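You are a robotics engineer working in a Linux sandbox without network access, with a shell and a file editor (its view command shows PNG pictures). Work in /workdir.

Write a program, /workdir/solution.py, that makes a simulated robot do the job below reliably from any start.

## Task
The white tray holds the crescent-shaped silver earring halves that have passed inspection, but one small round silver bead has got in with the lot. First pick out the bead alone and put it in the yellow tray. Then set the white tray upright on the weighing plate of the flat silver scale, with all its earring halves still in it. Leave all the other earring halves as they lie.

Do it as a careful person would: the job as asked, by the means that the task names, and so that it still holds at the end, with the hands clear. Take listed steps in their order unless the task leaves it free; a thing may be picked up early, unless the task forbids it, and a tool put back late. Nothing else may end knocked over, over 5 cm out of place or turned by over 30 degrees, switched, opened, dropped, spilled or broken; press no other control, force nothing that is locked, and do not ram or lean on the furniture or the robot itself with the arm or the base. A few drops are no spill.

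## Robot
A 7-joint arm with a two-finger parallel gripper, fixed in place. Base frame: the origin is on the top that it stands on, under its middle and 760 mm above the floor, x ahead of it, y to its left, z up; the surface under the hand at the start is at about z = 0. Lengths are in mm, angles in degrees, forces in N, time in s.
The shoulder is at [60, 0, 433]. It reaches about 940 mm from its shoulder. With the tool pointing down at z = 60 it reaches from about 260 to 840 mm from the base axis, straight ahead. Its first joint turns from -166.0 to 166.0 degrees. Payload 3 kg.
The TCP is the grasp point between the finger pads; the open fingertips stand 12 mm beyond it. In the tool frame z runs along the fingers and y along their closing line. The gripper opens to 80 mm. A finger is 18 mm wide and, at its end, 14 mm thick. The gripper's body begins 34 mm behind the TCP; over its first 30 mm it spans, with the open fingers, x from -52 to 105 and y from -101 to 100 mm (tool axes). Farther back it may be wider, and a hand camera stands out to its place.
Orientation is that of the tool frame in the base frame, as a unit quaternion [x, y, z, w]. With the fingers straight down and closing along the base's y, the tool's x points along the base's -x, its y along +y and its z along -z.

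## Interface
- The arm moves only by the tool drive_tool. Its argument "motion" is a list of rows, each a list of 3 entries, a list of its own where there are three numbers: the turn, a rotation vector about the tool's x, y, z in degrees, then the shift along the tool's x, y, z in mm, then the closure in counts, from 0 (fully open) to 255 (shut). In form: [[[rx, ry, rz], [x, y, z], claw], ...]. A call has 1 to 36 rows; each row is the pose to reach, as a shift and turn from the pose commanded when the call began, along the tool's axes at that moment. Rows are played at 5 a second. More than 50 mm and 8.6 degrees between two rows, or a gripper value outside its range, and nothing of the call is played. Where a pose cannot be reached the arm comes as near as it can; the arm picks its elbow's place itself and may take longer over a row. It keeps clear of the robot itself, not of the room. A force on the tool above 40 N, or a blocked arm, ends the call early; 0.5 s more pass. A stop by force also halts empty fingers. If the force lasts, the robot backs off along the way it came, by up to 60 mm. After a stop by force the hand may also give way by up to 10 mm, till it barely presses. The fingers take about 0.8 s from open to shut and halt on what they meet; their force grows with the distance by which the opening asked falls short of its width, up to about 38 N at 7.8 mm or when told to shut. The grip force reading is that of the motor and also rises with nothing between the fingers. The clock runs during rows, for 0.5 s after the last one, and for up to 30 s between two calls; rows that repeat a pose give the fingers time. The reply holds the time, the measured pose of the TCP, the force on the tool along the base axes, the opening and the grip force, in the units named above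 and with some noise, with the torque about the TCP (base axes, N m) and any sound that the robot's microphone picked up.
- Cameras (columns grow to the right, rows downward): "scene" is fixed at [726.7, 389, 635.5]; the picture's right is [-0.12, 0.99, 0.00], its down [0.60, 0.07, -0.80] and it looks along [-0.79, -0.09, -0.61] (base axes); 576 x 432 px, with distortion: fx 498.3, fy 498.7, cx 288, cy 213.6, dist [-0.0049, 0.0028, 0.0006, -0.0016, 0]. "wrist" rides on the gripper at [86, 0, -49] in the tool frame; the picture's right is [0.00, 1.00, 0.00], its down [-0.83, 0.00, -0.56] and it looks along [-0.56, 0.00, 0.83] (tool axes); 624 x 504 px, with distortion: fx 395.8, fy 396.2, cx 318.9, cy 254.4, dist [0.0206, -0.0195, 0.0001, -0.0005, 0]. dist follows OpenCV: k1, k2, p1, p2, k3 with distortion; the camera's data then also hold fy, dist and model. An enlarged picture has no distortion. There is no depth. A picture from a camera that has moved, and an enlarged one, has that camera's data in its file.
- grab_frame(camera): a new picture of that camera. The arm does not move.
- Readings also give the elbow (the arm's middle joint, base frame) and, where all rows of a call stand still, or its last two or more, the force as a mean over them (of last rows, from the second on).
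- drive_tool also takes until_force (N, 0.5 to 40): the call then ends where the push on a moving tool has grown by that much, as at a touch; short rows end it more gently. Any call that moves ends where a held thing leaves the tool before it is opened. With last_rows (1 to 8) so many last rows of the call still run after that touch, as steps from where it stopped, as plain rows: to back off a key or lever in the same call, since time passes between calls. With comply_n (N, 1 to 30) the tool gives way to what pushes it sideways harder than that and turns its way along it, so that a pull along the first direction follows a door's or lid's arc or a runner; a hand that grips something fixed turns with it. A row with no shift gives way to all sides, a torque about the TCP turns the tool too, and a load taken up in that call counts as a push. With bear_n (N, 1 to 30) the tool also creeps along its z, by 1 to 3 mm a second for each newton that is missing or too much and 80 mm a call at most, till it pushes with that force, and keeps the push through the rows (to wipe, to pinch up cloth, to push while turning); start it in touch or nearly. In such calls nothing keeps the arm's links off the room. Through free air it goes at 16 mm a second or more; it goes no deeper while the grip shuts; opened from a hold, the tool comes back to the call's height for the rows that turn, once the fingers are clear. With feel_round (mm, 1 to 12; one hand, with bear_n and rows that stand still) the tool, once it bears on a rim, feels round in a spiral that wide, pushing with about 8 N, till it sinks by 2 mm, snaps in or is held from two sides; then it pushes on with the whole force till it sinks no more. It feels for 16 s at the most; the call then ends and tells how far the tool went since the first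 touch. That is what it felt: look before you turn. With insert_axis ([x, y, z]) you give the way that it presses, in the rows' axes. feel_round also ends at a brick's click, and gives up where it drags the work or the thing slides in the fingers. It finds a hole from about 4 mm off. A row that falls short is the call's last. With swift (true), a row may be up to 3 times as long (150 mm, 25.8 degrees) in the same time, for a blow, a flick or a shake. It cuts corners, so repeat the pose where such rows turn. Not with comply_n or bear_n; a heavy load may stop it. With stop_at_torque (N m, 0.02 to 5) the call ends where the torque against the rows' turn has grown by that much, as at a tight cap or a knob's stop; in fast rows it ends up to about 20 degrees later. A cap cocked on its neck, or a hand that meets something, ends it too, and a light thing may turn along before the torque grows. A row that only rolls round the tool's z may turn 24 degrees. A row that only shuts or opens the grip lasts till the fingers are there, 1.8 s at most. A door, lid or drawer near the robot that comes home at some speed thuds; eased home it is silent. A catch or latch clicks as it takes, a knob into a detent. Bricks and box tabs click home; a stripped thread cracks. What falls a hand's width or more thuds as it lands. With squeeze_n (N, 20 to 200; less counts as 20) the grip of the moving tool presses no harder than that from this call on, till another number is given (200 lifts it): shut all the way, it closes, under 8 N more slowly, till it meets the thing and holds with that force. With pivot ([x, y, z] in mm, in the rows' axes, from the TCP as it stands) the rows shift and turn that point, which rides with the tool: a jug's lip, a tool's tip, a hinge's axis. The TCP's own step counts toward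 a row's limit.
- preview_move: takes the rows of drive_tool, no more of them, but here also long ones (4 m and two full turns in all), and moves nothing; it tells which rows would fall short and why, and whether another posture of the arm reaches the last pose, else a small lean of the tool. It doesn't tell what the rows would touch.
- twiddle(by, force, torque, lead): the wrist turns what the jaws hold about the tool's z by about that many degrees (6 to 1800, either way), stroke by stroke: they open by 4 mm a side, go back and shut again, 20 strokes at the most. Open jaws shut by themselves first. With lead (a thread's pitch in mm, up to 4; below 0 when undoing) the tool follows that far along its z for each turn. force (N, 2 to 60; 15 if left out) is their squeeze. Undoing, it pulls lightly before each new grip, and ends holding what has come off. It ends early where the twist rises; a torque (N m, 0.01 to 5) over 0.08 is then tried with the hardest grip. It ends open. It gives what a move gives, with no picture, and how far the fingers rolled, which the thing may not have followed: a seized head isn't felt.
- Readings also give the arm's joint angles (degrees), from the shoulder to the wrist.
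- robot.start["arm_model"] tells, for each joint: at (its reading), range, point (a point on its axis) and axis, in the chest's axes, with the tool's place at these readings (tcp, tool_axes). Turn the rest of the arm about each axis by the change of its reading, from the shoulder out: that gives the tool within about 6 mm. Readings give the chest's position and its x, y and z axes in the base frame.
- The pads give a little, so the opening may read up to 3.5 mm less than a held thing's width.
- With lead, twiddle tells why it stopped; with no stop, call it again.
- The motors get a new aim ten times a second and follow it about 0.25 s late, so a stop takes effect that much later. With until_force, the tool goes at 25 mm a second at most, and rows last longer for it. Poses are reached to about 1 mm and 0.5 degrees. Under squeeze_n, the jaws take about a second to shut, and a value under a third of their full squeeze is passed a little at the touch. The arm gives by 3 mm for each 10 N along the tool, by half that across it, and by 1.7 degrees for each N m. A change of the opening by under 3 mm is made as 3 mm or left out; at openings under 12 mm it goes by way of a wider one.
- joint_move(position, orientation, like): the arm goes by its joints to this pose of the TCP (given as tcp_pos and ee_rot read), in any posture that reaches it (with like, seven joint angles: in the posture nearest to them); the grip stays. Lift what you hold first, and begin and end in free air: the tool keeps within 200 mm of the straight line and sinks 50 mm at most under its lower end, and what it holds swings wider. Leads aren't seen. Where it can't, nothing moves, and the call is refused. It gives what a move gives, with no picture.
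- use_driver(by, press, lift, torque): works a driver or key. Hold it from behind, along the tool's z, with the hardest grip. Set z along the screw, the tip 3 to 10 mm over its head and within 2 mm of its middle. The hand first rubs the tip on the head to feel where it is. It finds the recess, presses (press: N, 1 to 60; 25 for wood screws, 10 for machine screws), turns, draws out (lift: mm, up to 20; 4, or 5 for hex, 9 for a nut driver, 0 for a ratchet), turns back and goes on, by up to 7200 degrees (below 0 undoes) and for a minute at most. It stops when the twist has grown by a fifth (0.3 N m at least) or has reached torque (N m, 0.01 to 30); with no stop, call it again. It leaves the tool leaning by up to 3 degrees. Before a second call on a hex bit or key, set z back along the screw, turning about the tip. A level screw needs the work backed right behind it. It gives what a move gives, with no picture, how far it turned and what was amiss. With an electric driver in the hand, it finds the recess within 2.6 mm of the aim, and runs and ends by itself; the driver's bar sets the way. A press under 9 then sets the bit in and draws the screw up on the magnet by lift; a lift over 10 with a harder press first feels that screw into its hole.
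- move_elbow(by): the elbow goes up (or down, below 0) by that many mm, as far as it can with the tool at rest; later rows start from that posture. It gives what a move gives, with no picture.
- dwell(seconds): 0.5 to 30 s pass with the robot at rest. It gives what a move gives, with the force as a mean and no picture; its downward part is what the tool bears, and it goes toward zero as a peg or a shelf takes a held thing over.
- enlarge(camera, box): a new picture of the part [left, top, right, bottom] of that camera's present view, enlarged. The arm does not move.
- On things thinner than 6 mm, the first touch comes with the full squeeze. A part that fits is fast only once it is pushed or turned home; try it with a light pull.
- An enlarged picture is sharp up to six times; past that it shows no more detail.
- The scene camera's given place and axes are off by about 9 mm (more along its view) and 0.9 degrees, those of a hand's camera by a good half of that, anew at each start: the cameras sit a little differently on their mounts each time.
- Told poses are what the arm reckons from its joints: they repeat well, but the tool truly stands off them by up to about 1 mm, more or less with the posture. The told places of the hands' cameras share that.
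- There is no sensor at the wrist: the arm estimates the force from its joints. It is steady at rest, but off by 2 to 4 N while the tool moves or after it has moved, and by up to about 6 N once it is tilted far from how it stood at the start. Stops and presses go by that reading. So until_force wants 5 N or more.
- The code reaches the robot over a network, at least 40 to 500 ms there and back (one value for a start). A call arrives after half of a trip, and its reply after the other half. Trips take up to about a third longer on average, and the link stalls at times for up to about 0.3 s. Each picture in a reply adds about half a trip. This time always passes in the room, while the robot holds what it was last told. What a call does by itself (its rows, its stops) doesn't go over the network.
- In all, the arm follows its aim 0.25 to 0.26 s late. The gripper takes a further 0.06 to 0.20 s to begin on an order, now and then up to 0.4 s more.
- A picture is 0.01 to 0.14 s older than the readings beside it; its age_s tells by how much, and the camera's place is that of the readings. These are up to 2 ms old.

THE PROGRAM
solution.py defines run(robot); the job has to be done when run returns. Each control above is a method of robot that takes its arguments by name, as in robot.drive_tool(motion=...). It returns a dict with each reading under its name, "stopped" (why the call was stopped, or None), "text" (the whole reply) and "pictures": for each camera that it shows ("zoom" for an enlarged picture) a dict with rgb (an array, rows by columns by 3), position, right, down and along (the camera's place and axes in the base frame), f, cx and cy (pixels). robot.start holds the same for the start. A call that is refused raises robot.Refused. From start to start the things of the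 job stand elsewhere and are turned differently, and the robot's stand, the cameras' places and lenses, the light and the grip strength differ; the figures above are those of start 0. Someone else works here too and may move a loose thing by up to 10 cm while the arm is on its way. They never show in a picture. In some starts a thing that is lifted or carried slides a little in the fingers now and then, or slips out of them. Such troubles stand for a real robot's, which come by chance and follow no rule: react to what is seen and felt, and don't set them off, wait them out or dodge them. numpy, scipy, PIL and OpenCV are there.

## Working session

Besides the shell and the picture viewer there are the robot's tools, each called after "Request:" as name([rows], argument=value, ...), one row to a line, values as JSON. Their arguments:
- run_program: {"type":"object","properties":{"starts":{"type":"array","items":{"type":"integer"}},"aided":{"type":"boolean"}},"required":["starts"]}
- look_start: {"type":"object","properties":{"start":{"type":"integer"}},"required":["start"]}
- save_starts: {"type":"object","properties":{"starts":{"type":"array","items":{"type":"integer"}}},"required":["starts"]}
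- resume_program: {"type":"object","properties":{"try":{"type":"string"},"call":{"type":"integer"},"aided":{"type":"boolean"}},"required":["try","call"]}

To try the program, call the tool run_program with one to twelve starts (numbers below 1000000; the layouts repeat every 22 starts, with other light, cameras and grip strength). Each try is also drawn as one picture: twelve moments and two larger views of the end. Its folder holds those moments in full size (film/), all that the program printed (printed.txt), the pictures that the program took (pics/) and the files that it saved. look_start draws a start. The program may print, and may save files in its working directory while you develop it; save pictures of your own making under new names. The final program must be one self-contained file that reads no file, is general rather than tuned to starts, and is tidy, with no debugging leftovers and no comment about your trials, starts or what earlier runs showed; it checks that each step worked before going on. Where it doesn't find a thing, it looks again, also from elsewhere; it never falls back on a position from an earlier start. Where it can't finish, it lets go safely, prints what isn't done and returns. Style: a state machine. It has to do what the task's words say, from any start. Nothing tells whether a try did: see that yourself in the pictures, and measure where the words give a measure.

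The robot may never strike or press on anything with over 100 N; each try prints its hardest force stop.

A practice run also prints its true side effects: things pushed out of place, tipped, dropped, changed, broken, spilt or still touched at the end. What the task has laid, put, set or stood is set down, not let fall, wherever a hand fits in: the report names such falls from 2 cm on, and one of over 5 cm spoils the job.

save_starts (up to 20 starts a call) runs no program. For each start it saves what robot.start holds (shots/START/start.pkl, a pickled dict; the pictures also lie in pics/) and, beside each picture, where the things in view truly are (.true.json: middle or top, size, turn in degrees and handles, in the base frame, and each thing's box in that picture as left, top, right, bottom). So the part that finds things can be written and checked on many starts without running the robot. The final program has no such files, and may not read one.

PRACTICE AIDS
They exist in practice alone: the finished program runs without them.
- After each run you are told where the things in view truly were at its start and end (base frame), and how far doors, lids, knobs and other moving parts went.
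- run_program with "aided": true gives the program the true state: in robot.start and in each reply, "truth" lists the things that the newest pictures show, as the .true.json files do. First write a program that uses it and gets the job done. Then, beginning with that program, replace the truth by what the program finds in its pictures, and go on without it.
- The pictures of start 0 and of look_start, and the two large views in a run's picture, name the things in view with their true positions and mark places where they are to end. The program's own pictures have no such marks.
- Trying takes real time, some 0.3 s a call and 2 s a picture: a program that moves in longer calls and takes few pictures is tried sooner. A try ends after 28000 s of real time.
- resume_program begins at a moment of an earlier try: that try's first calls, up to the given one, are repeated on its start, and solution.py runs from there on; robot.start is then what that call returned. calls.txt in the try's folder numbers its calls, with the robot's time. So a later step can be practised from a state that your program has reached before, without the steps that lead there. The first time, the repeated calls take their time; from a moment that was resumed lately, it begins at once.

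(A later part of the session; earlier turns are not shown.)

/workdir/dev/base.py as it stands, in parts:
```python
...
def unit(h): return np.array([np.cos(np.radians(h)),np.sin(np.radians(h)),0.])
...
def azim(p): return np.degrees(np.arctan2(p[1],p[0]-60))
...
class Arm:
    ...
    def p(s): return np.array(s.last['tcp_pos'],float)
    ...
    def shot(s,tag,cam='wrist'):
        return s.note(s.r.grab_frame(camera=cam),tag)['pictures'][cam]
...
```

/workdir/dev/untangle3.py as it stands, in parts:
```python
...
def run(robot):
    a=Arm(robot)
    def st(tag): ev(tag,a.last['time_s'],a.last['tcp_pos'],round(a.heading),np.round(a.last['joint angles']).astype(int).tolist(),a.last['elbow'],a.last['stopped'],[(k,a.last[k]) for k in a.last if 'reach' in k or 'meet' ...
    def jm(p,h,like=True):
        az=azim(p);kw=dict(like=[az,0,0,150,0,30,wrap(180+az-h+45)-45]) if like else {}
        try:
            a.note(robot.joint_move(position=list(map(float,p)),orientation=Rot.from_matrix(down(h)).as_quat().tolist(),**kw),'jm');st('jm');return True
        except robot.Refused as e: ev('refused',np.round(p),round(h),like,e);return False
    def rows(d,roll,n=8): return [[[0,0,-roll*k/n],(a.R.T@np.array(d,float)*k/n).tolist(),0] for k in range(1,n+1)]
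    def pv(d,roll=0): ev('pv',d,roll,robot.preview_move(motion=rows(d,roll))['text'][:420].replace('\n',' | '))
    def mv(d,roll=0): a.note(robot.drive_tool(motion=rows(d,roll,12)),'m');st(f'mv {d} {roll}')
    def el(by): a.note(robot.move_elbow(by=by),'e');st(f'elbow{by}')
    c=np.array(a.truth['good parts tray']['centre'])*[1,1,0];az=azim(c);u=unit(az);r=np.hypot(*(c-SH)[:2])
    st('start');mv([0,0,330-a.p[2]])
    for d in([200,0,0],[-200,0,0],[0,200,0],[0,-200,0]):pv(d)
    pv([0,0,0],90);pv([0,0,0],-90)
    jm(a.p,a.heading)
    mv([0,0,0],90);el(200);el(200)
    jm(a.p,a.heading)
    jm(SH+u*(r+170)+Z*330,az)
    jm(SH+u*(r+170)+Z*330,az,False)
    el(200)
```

Request:
run_program(starts=[23,177], aided=true)

```text
start 23: the program ran to its end; ended at 11 s after 15 calls; force stops 0; side effects: none; picture: runs/027_start23/film.png
truly, at the start (base frame, mm): silver bead middle [62.0, 318.0, 9.0], turned 90.0 degrees; bent parts tray middle [68.0, 484.0, 10.0], turned -85.0 degrees; good parts tray middle [65.0, 315.0, 10.0], turned 93.0 degrees; bench scale pan top [247.0, 384.0, 18.0], turned 92.0 degrees; broken parts tray middle [-40.0, 315.0, 10.0], turned 86.0 degrees; set-aside earring half middle [38.0, 346.0, 5.0], turned -50.0 degrees; set-aside earring half middle [57.0, 275.0, 5.0], turned 160.0 degrees; set-aside earring half middle [80.0, 278.0, 5.0], turned 90.0 degrees; magnifying glass middle [-55.0, 520.0, 9.0], turned 105.0 degrees
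truly, at the end (base frame, mm): silver bead middle [62.0, 318.0, 9.0], turned 90.0 degrees; bent parts tray middle [68.0, 484.0, 10.0], turned -85.0 degrees; good parts tray middle [65.0, 315.0, 10.0], turned 93.0 degrees; bench scale pan top [247.0, 384.0, 18.0], turned 92.0 degrees; broken parts tray middle [-40.0, 315.0, 10.0], turned 86.0 degrees; set-aside earring half middle [36.0, 287.0, 5.0], turned -120.0 degrees; set-aside earring half middle [38.0, 346.0, 5.0], turned -50.0 degrees; set-aside earring half middle [57.0, 275.0, 5.0], turned 160.0 degrees; set-aside earring half middle [80.0, 278.0, 5.0], turned 90.0 degrees; magnifying glass middle [-55.0, 520.0, 9.0], turned 105.0 degrees

start 177: the program ran to its end; ended at 13 s after 15 calls; force stops 0; side effects: none; picture: runs/027_start177/film.png
truly, at the start (base frame, mm): silver bead middle [62.0, 318.0, 9.0], turned 90.0 degrees; bent parts tray middle [68.0, 484.0, 10.0], turned -85.0 degrees; good parts tray middle [65.0, 315.0, 10.0], turned 93.0 degrees; bench scale pan top [247.0, 384.0, 18.0], turned 92.0 degrees; magnifying glass middle [-55.0, 520.0, 9.0], turned 105.0 degrees; broken parts tray middle [-40.0, 315.0, 10.0], turned 86.0 degrees; lid middle [-45.0, 730.0, 51.0], turned 94.0 degrees; packing box middle [-45.0, 730.0, 26.0], turned 94.0 degrees
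truly, at the end (base frame, mm): silver bead middle [62.0, 318.0, 9.0], turned 90.0 degrees; bent parts tray middle [68.0, 484.0, 10.0], turned -85.0 degrees; good parts tray middle [65.0, 315.0, 10.0], turned 93.0 degrees; bench scale pan top [247.0, 384.0, 18.0], turned 92.0 degrees; magnifying glass middle [-55.0, 520.0, 9.0], turned 105.0 degrees; lid middle [-45.0, 730.0, 51.0], turned 94.0 degrees; broken parts tray middle [-40.0, 315.0, 10.0], turned 86.0 degrees
```

```bash
cd /workdir; cat $(ls -d runs/*_start23 | tail -1)/ev.txt $(ls -d runs/*_start177 | tail -1)/ev.txt
```

```text
start 0.0 [-91.0, 323.2, 281.8] 180 [48, -49, 74, 158, 59, 58, 73] [-147.0, -114.0, 657.8] None []
mv [0, 0, np.float64(48.19999999999999)] 0 3.0 [-90.6, 323.4, 330.0] 180 [51, -55, 66, 156, 54, 67, 75] [-147.9, -138.0, 643.0] None []
pv [200, 0, 0] 0 would fall short: row 4, 5, 6, 7, 8 (row 4: the arm would meet the robot's body; short by 25.0 mm and 0.0 degrees; another posture of the arm reaches the last pose)
pv [-200, 0, 0] 0 would fall short: row 1, 2, 3, 4, 5, 6, 7, 8 (row 1: the arm would meet the robot's body; short by 25.0 mm and 0.0 degrees; another posture of the arm reaches the last pose)
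pv [0, 200, 0] 0 every row is in reach
pv [0, -200, 0] 0 would fall short: row 1, 2, 3, 4, 5, 6, 7, 8 (row 1: the arm would meet the robot's body; short by 25.0 mm and 0.0 degrees; no clear posture reaches the last pose from here)
pv [0, 0, 0] 90 every row is in reach
pv [0, 0, 0] -90 would fall short: row 6, 7, 8 (row 6: joint 2, 7 at its end (1 is at the shoulder); short by 2.0 mm and 8.0 degrees; another posture of the arm reaches the last pose)
refused [-91. 323. 330.] 180 True it found no way there; nothing moved
mv [0, 0, 0] 90 7.4 [-91.0, 323.3, 329.8] -90 [51, -55, 66, 156, 54, 67, -16] [-149.9, -138.1, 641.1] None []
elbow200 8.4 [-91.0, 323.4, 329.8] -90 [51, -55, 66, 156, 54, 67, -16] [-149.9, -138.1, 641.1] None [('out of reach, approached as far as the arm can', 'row 1')]
elbow200 9.4 [-91.0, 323.4, 329.8] -90 [51, -55, 66, 156, 54, 67, -16] [-149.9, -138.1, 641.1] None [('out of reach, approached as far as the arm can', 'row 1')]
refused [-91. 323. 330.] -90 True it found no way there; nothing moved
refused [ 68. 485. 330.] 89 True it found no way there; nothing moved
refused [ 68. 485. 330.] 89 False it found no way there; nothing moved
elbow200 10.9 [-91.0, 323.4, 329.8] -90 [51, -55, 66, 156, 54, 67, -16] [-149.9, -138.1, 641.1] None [('out of reach, approached as far as the arm can', 'row 1')]
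start 0.0 [-271.8, 489.9, 252.7] -180 [8, -54, 107, 114, 61, 63, 87] [-219.9, 37.9, 598.0] None []
mv [0, 0, np.float64(77.30000000000001)] 0 3.1 [-271.7, 489.7, 330.2] -180 [12, -50, 99, 112, 54, 69, 90] [-201.1, 25.2, 627.0] None []
pv [200, 0, 0] 0 every row is in reach
pv [-200, 0, 0] 0 every row is in reach
pv [0, 200, 0] 0 would fall short: row 5, 6, 7, 8 (row 5: the arm would meet the robot's body; short by 25.0 mm and 0.0 degrees; another posture of the arm reaches the last pose)
pv [0, -200, 0] 0 every row is in reach
pv [0, 0, 0] 90 every row is in reach
pv [0, 0, 0] -90 would fall short: row 4, 5, 6, 7, 8 (row 4: joint 7 at its end (1 is at the shoulder); short by 0.0 mm and 7.0 degrees; another posture of the arm reaches the last pose)
refused [-272.  490.  330.] -180 True it found no way there; nothing moved
mv [0, 0, 0] 90 8.7 [-271.1, 489.9, 330.6] -90 [12, -46, 102, 113, 50, 66, 2] [-187.9, 32.0, 643.0] None []
elbow200 10.0 [-271.2, 489.8, 330.5] -90 [12, -46, 102, 113, 50, 66, 2] [-187.9, 32.0, 643.0] None [('out of reach, approached as far as the arm can', 'row 1')]
elbow200 11.1 [-271.3, 489.8, 330.5] -90 [12, -46, 102, 113, 50, 66, 2] [-187.9, 32.0, 643.0] None [('out of reach, approached as far as the arm can', 'row 1')]
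refused [-271.  490.  330.] -90 True it found no way there; nothing moved
refused [ 68. 485. 330.] 89 True it found no way there; nothing moved
refused [ 68. 485. 330.] 89 False it found no way there; nothing moved
elbow200 13.2 [-271.2, 489.8, 330.5] -90 [12, -46, 102, 113, 50, 66, 2] [-187.9, 32.0, 643.0] None [('out of reach, approached as far as the arm can', 'row 1')]
```

```bash
cd /workdir; python3 - <<'E'
s=open('dev/untangle3.py').read()
i=s.index("    st('start')")
s=s[:i]+'''    st('start');mv([0,0,420-a.p[2]])
    az0=azim(a.p);mv(SH+unit(az0)*560+Z*420-a.p);el(200)
    for k in range(1,7):
        z=az0+25*k
        mv(SH+unit(z)*560+Z*420-a.p,25);el(200)
        if jm(SH+u*(r+170)+Z*420,az): break
    a.shot('e','scene')
'''
open('dev/untangle4.py','w').write(s)
E
cat dev/base.py dev/untangle4.py > solution.py
```

```text
(no output)
```

Request:
run_program(starts=[23,177], aided=true)

```text
start 23: the program ran to its end; ended at 38 s after 19 calls; force stops 0; side effects: none; picture: runs/028_start23/film.png
truly, at the start (base frame, mm): silver bead middle [62.0, 318.0, 9.0], turned 90.0 degrees; bent parts tray middle [68.0, 484.0, 10.0], turned -85.0 degrees; good parts tray middle [65.0, 315.0, 10.0], turned 93.0 degrees; bench scale pan top [247.0, 384.0, 18.0], turned 92.0 degrees; broken parts tray middle [-40.0, 315.0, 10.0], turned 86.0 degrees; set-aside earring half middle [38.0, 346.0, 5.0], turned -50.0 degrees; set-aside earring half middle [57.0, 275.0, 5.0], turned 160.0 degrees; set-aside earring half middle [80.0, 278.0, 5.0], turned 90.0 degrees; magnifying glass middle [-55.0, 520.0, 9.0], turned 105.0 degrees
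truly, at the end (base frame, mm): silver bead middle [62.0, 318.0, 9.0], turned 90.0 degrees; bent parts tray middle [68.0, 484.0, 10.0], turned -85.0 degrees; good parts tray middle [65.0, 315.0, 10.0], turned 93.0 degrees; bench scale pan top [247.0, 384.0, 18.0], turned 92.0 degrees; small parts chest middle [200.0, 746.0, 108.0], turned 0.0 degrees; magnifying glass middle [-55.0, 520.0, 9.0], turned 105.0 degrees; set-aside earring half middle [38.0, 346.0, 5.0], turned -50.0 degrees; parts shovel middle [179.0, 579.0, 7.0], turned 22.0 degrees

start 177: the program ran to its end; ended at 45 s after 19 calls; force stops 0; side effects: none; picture: runs/028_start177/film.png
truly, at the start (base frame, mm): silver bead middle [62.0, 318.0, 9.0], turned 90.0 degrees; bent parts tray middle [68.0, 484.0, 10.0], turned -85.0 degrees; good parts tray middle [65.0, 315.0, 10.0], turned 93.0 degrees; bench scale pan top [247.0, 384.0, 18.0], turned 92.0 degrees; magnifying glass middle [-55.0, 520.0, 9.0], turned 105.0 degrees; broken parts tray middle [-40.0, 315.0, 10.0], turned 86.0 degrees; lid middle [-45.0, 730.0, 51.0], turned 94.0 degrees; packing box middle [-45.0, 730.0, 26.0], turned 94.0 degrees
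truly, at the end (base frame, mm): silver bead middle [62.0, 318.0, 9.0], turned 90.0 degrees; bent parts tray middle [68.0, 484.0, 10.0], turned -85.0 degrees; good parts tray middle [65.0, 315.0, 10.0], turned 93.0 degrees; bench scale pan top [247.0, 384.0, 18.0], turned 92.0 degrees; recast drawer middle [105.0, 742.0, 178.0], slid to 0.0 (shut 0.0, open 105.0); bent drawer middle [200.0, 742.0, 178.0], slid to 0.0 (shut 0.0, open 105.0); samples drawer middle [105.0, 742.0, 126.0], slid to 0.0 (shut 0.0, open 105.0); beads drawer middle [200.0, 742.0, 126.0], slid to 0.0 (shut 0.0, open 105.0); small parts chest middle [200.0, 746.0, 108.0], turned 0.0 degrees; gold drawer middle [105.0, 742.0, 74.0], slid to 0.0 (shut 0.0, open 105.0); magnifying glass middle [-55.0, 520.0, 9.0], turned 105.0 degrees; set-aside earring half middle [38.0, 346.0, 5.0], turned -50.0 degrees; parts shovel middle [179.0, 579.0, 7.0], turned 22.0 degrees
truly, parts that move: recast drawer slides from 0 (shut) to 105 (open) mm: 0 at the start, 0 to 0 on the way, 0 at the end; bent drawer slides from 0 (shut) to 105 (open) mm: 0 at the start, 0 to 0 on the way, 0 at the end; samples drawer slides from 0 (shut) to 105 (open) mm: 0 at the start, 0 to 0 on the way, 0 at the end; beads drawer slides from 0 (shut) to 105 (open) mm: 0 at the start, 0 to 0 on the way, 0 at the end; gold drawer slides from 0 (shut) to 105 (open) mm: 0 at the start, 0 to 0 on the way, 0 at the end
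```

```bash
cd /workdir; cat $(ls -d runs/*_start23 | tail -1)/ev.txt $(ls -d runs/*_start177 | tail -1)/ev.txt | sed 's/^mv \[[^]]*\]/mv/; s/out of reach, approached as far as the arm can/OOR/' | cut -c1-200
```

```text
start 0.0 [-91.0, 323.2, 281.8] 180 [48, -49, 74, 158, 59, 58, 73] [-147.0, -114.0, 657.8] None []
mv 0 3.0 [-90.5, 323.3, 420.4] 180 [49, -63, 55, 149, 47, 83, 74] [-159.9, -152.0, 621.0] None []
mv 0 6.4 [-176.2, 507.3, 419.6] 180 [10, -62, 80, 112, 60, 88, 76] [-220.9, 31.9, 596.1] None []
elbow200 7.5 [-176.3, 507.3, 419.5] -180 [11, -60, 80, 112, 58, 87, 77] [-215.9, 30.1, 604.7] None [('OOR', 'row 1')]
mv 25 10.6 [-369.5, 360.7, 420.6] -155 [35, -61, 80, 112, 59, 88, 76] [-205.9, -88.9, 599.9] None []
elbow200 12.2 [-369.0, 361.2, 420.4] -155 [39, -26, 92, 115, 29, 67, 94] [-103.8, -27.0, 714.0] None [('OOR', 'row 1')]
refused [ 68. 485. 420.] 89 True it found no way there; nothing moved
mv 25 15.5 [-481.1, 144.8, 419.4] -130 [65, -28, 92, 116, 30, 67, 94] [-77.9, -98.8, 712.0] None []
elbow200 16.8 [-480.8, 145.1, 419.3] -130 [60, -11, 102, 117, 12, 61, 106] [-49.0, -27.0, 740.0] None [('OOR', 'row 1')]
refused [ 68. 485. 420.] 89 True it found no way there; nothing moved
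mv 25 20.1 [-491.2, -96.9, 420.3] -105 [78, -7, 110, 117, 8, 61, 109] [-30.0, -51.1, 743.1] None []
elbow200 21.1 [-491.0, -97.6, 420.2] -105 [78, -8, 110, 117, 8, 61, 109] [-29.9, -52.2, 743.2] None [('OOR', 'row 1')]
refused [ 68. 485. 420.] 89 True it found no way there; nothing moved
mv 25 24.3 [-398.6, -321.0, 420.7] -80 [94, -5, 119, 117, 5, 61, 111] [-6.0, -75.0, 743.9] None []
elbow200 25.3 [-398.7, -320.8, 420.7] -80 [94, -5, 119, 117, 5, 61, 111] [-6.0, -75.0, 743.9] None [('OOR', 'row 1')]
refused [ 68. 485. 420.] 89 True it found no way there; nothing moved
mv 25 28.6 [-220.4, -485.2, 420.7] -55 [108, -4, 131, 117, 4, 61, 112] [25.0, -93.0, 744.0] None []
elbow200 29.6 [-220.7, -484.9, 420.5] -55 [108, -4, 131, 117, 4, 61, 112] [25.1, -92.0, 744.0] None [('OOR', 'row 1')]
jm 37.9 [68.2, 484.6, 420.0] 89 [91, -10, -2, 132, 0, 58, -180] [62.1, 26.0, 758.9] None []
start 0.0 [-271.8, 489.9, 252.7] -180 [8, -54, 107, 114, 61, 63, 87] [-219.9, 37.9, 598.0] None []
mv 0 3.1 [-271.4, 489.5, 420.3] -180 [16, -48, 90, 107, 49, 79, 92] [-187.1, 17.2, 646.0] None []
mv 0 6.4 [-254.0, 463.7, 419.9] -180 [22, -47, 85, 114, 48, 78, 91] [-181.1, -10.1, 653.1] None []
elbow200 7.5 [-254.0, 463.8, 419.8] -180 [22, -47, 85, 113, 48, 78, 91] [-181.1, -10.1, 653.1] None [('OOR', 'row 1')]
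mv 25 10.8 [-420.2, 287.5, 420.5] -155 [47, -49, 84, 113, 50, 79, 90] [-157.8, -114.9, 647.0] None []
elbow200 12.6 [-420.0, 288.2, 419.9] -155 [47, -16, 98, 116, 18, 62, 111] [-65.0, -15.2, 733.9] None [('OOR', 'row 1')]
refused [ 68. 485. 420.] 89 True it found no way there; nothing moved
mv 25 16.3 [-497.9, 57.0, 420.7] -130 [74, -26, 92, 115, 28, 66, 105] [-58.8, -113.1, 716.2] None []
elbow200 17.9 [-497.2, 57.7, 420.7] -130 [62, -8, 110, 117, 8, 61, 118] [-41.0, -25.2, 743.0] None [('OOR', 'row 1')]
refused [ 68. 485. 420.] 89 True it found no way there; nothing moved
mv 25 21.5 [-469.1, -183.7, 421.1] -105 [99, -26, 92, 116, 28, 66, 104] [0.9, -153.0, 716.0] None []
elbow200 23.0 [-469.5, -183.5, 420.6] -105 [90, -9, 107, 117, 9, 61, 117] [-18.9, -71.1, 741.9] None [('OOR', 'row 1')]
refused [ 68. 485. 420.] 89 True it found no way there; nothing moved
mv 25 26.5 [-342.1, -390.4, 421.3] -80 [124, -24, 93, 116, 26, 65, 106] [64.0, -154.0, 720.9] None []
elbow200 27.9 [-342.5, -390.0, 421.3] -80 [120, -12, 101, 116, 14, 62, 114] [31.0, -112.1, 738.1] None [('OOR', 'row 1')]
refused [ 68. 485. 420.] 89 True it found no way there; nothing moved
mv 25 31.5 [-139.6, -523.2, 419.8] -55 [149, -27, 92, 115, 30, 67, 103] [143.2, -146.8, 712.0] None []
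elbow200 32.9 [-140.0, -523.5, 419.4] -55 [142, -11, 104, 116, 12, 62, 115] [74.1, -112.0, 739.0] None [('OOR', 'row 1')]
jm 43.9 [67.8, 484.9, 420.1] 89 [91, -10, -2, 132, 0, 58, -179] [61.9, 26.8, 759.0] None []
```

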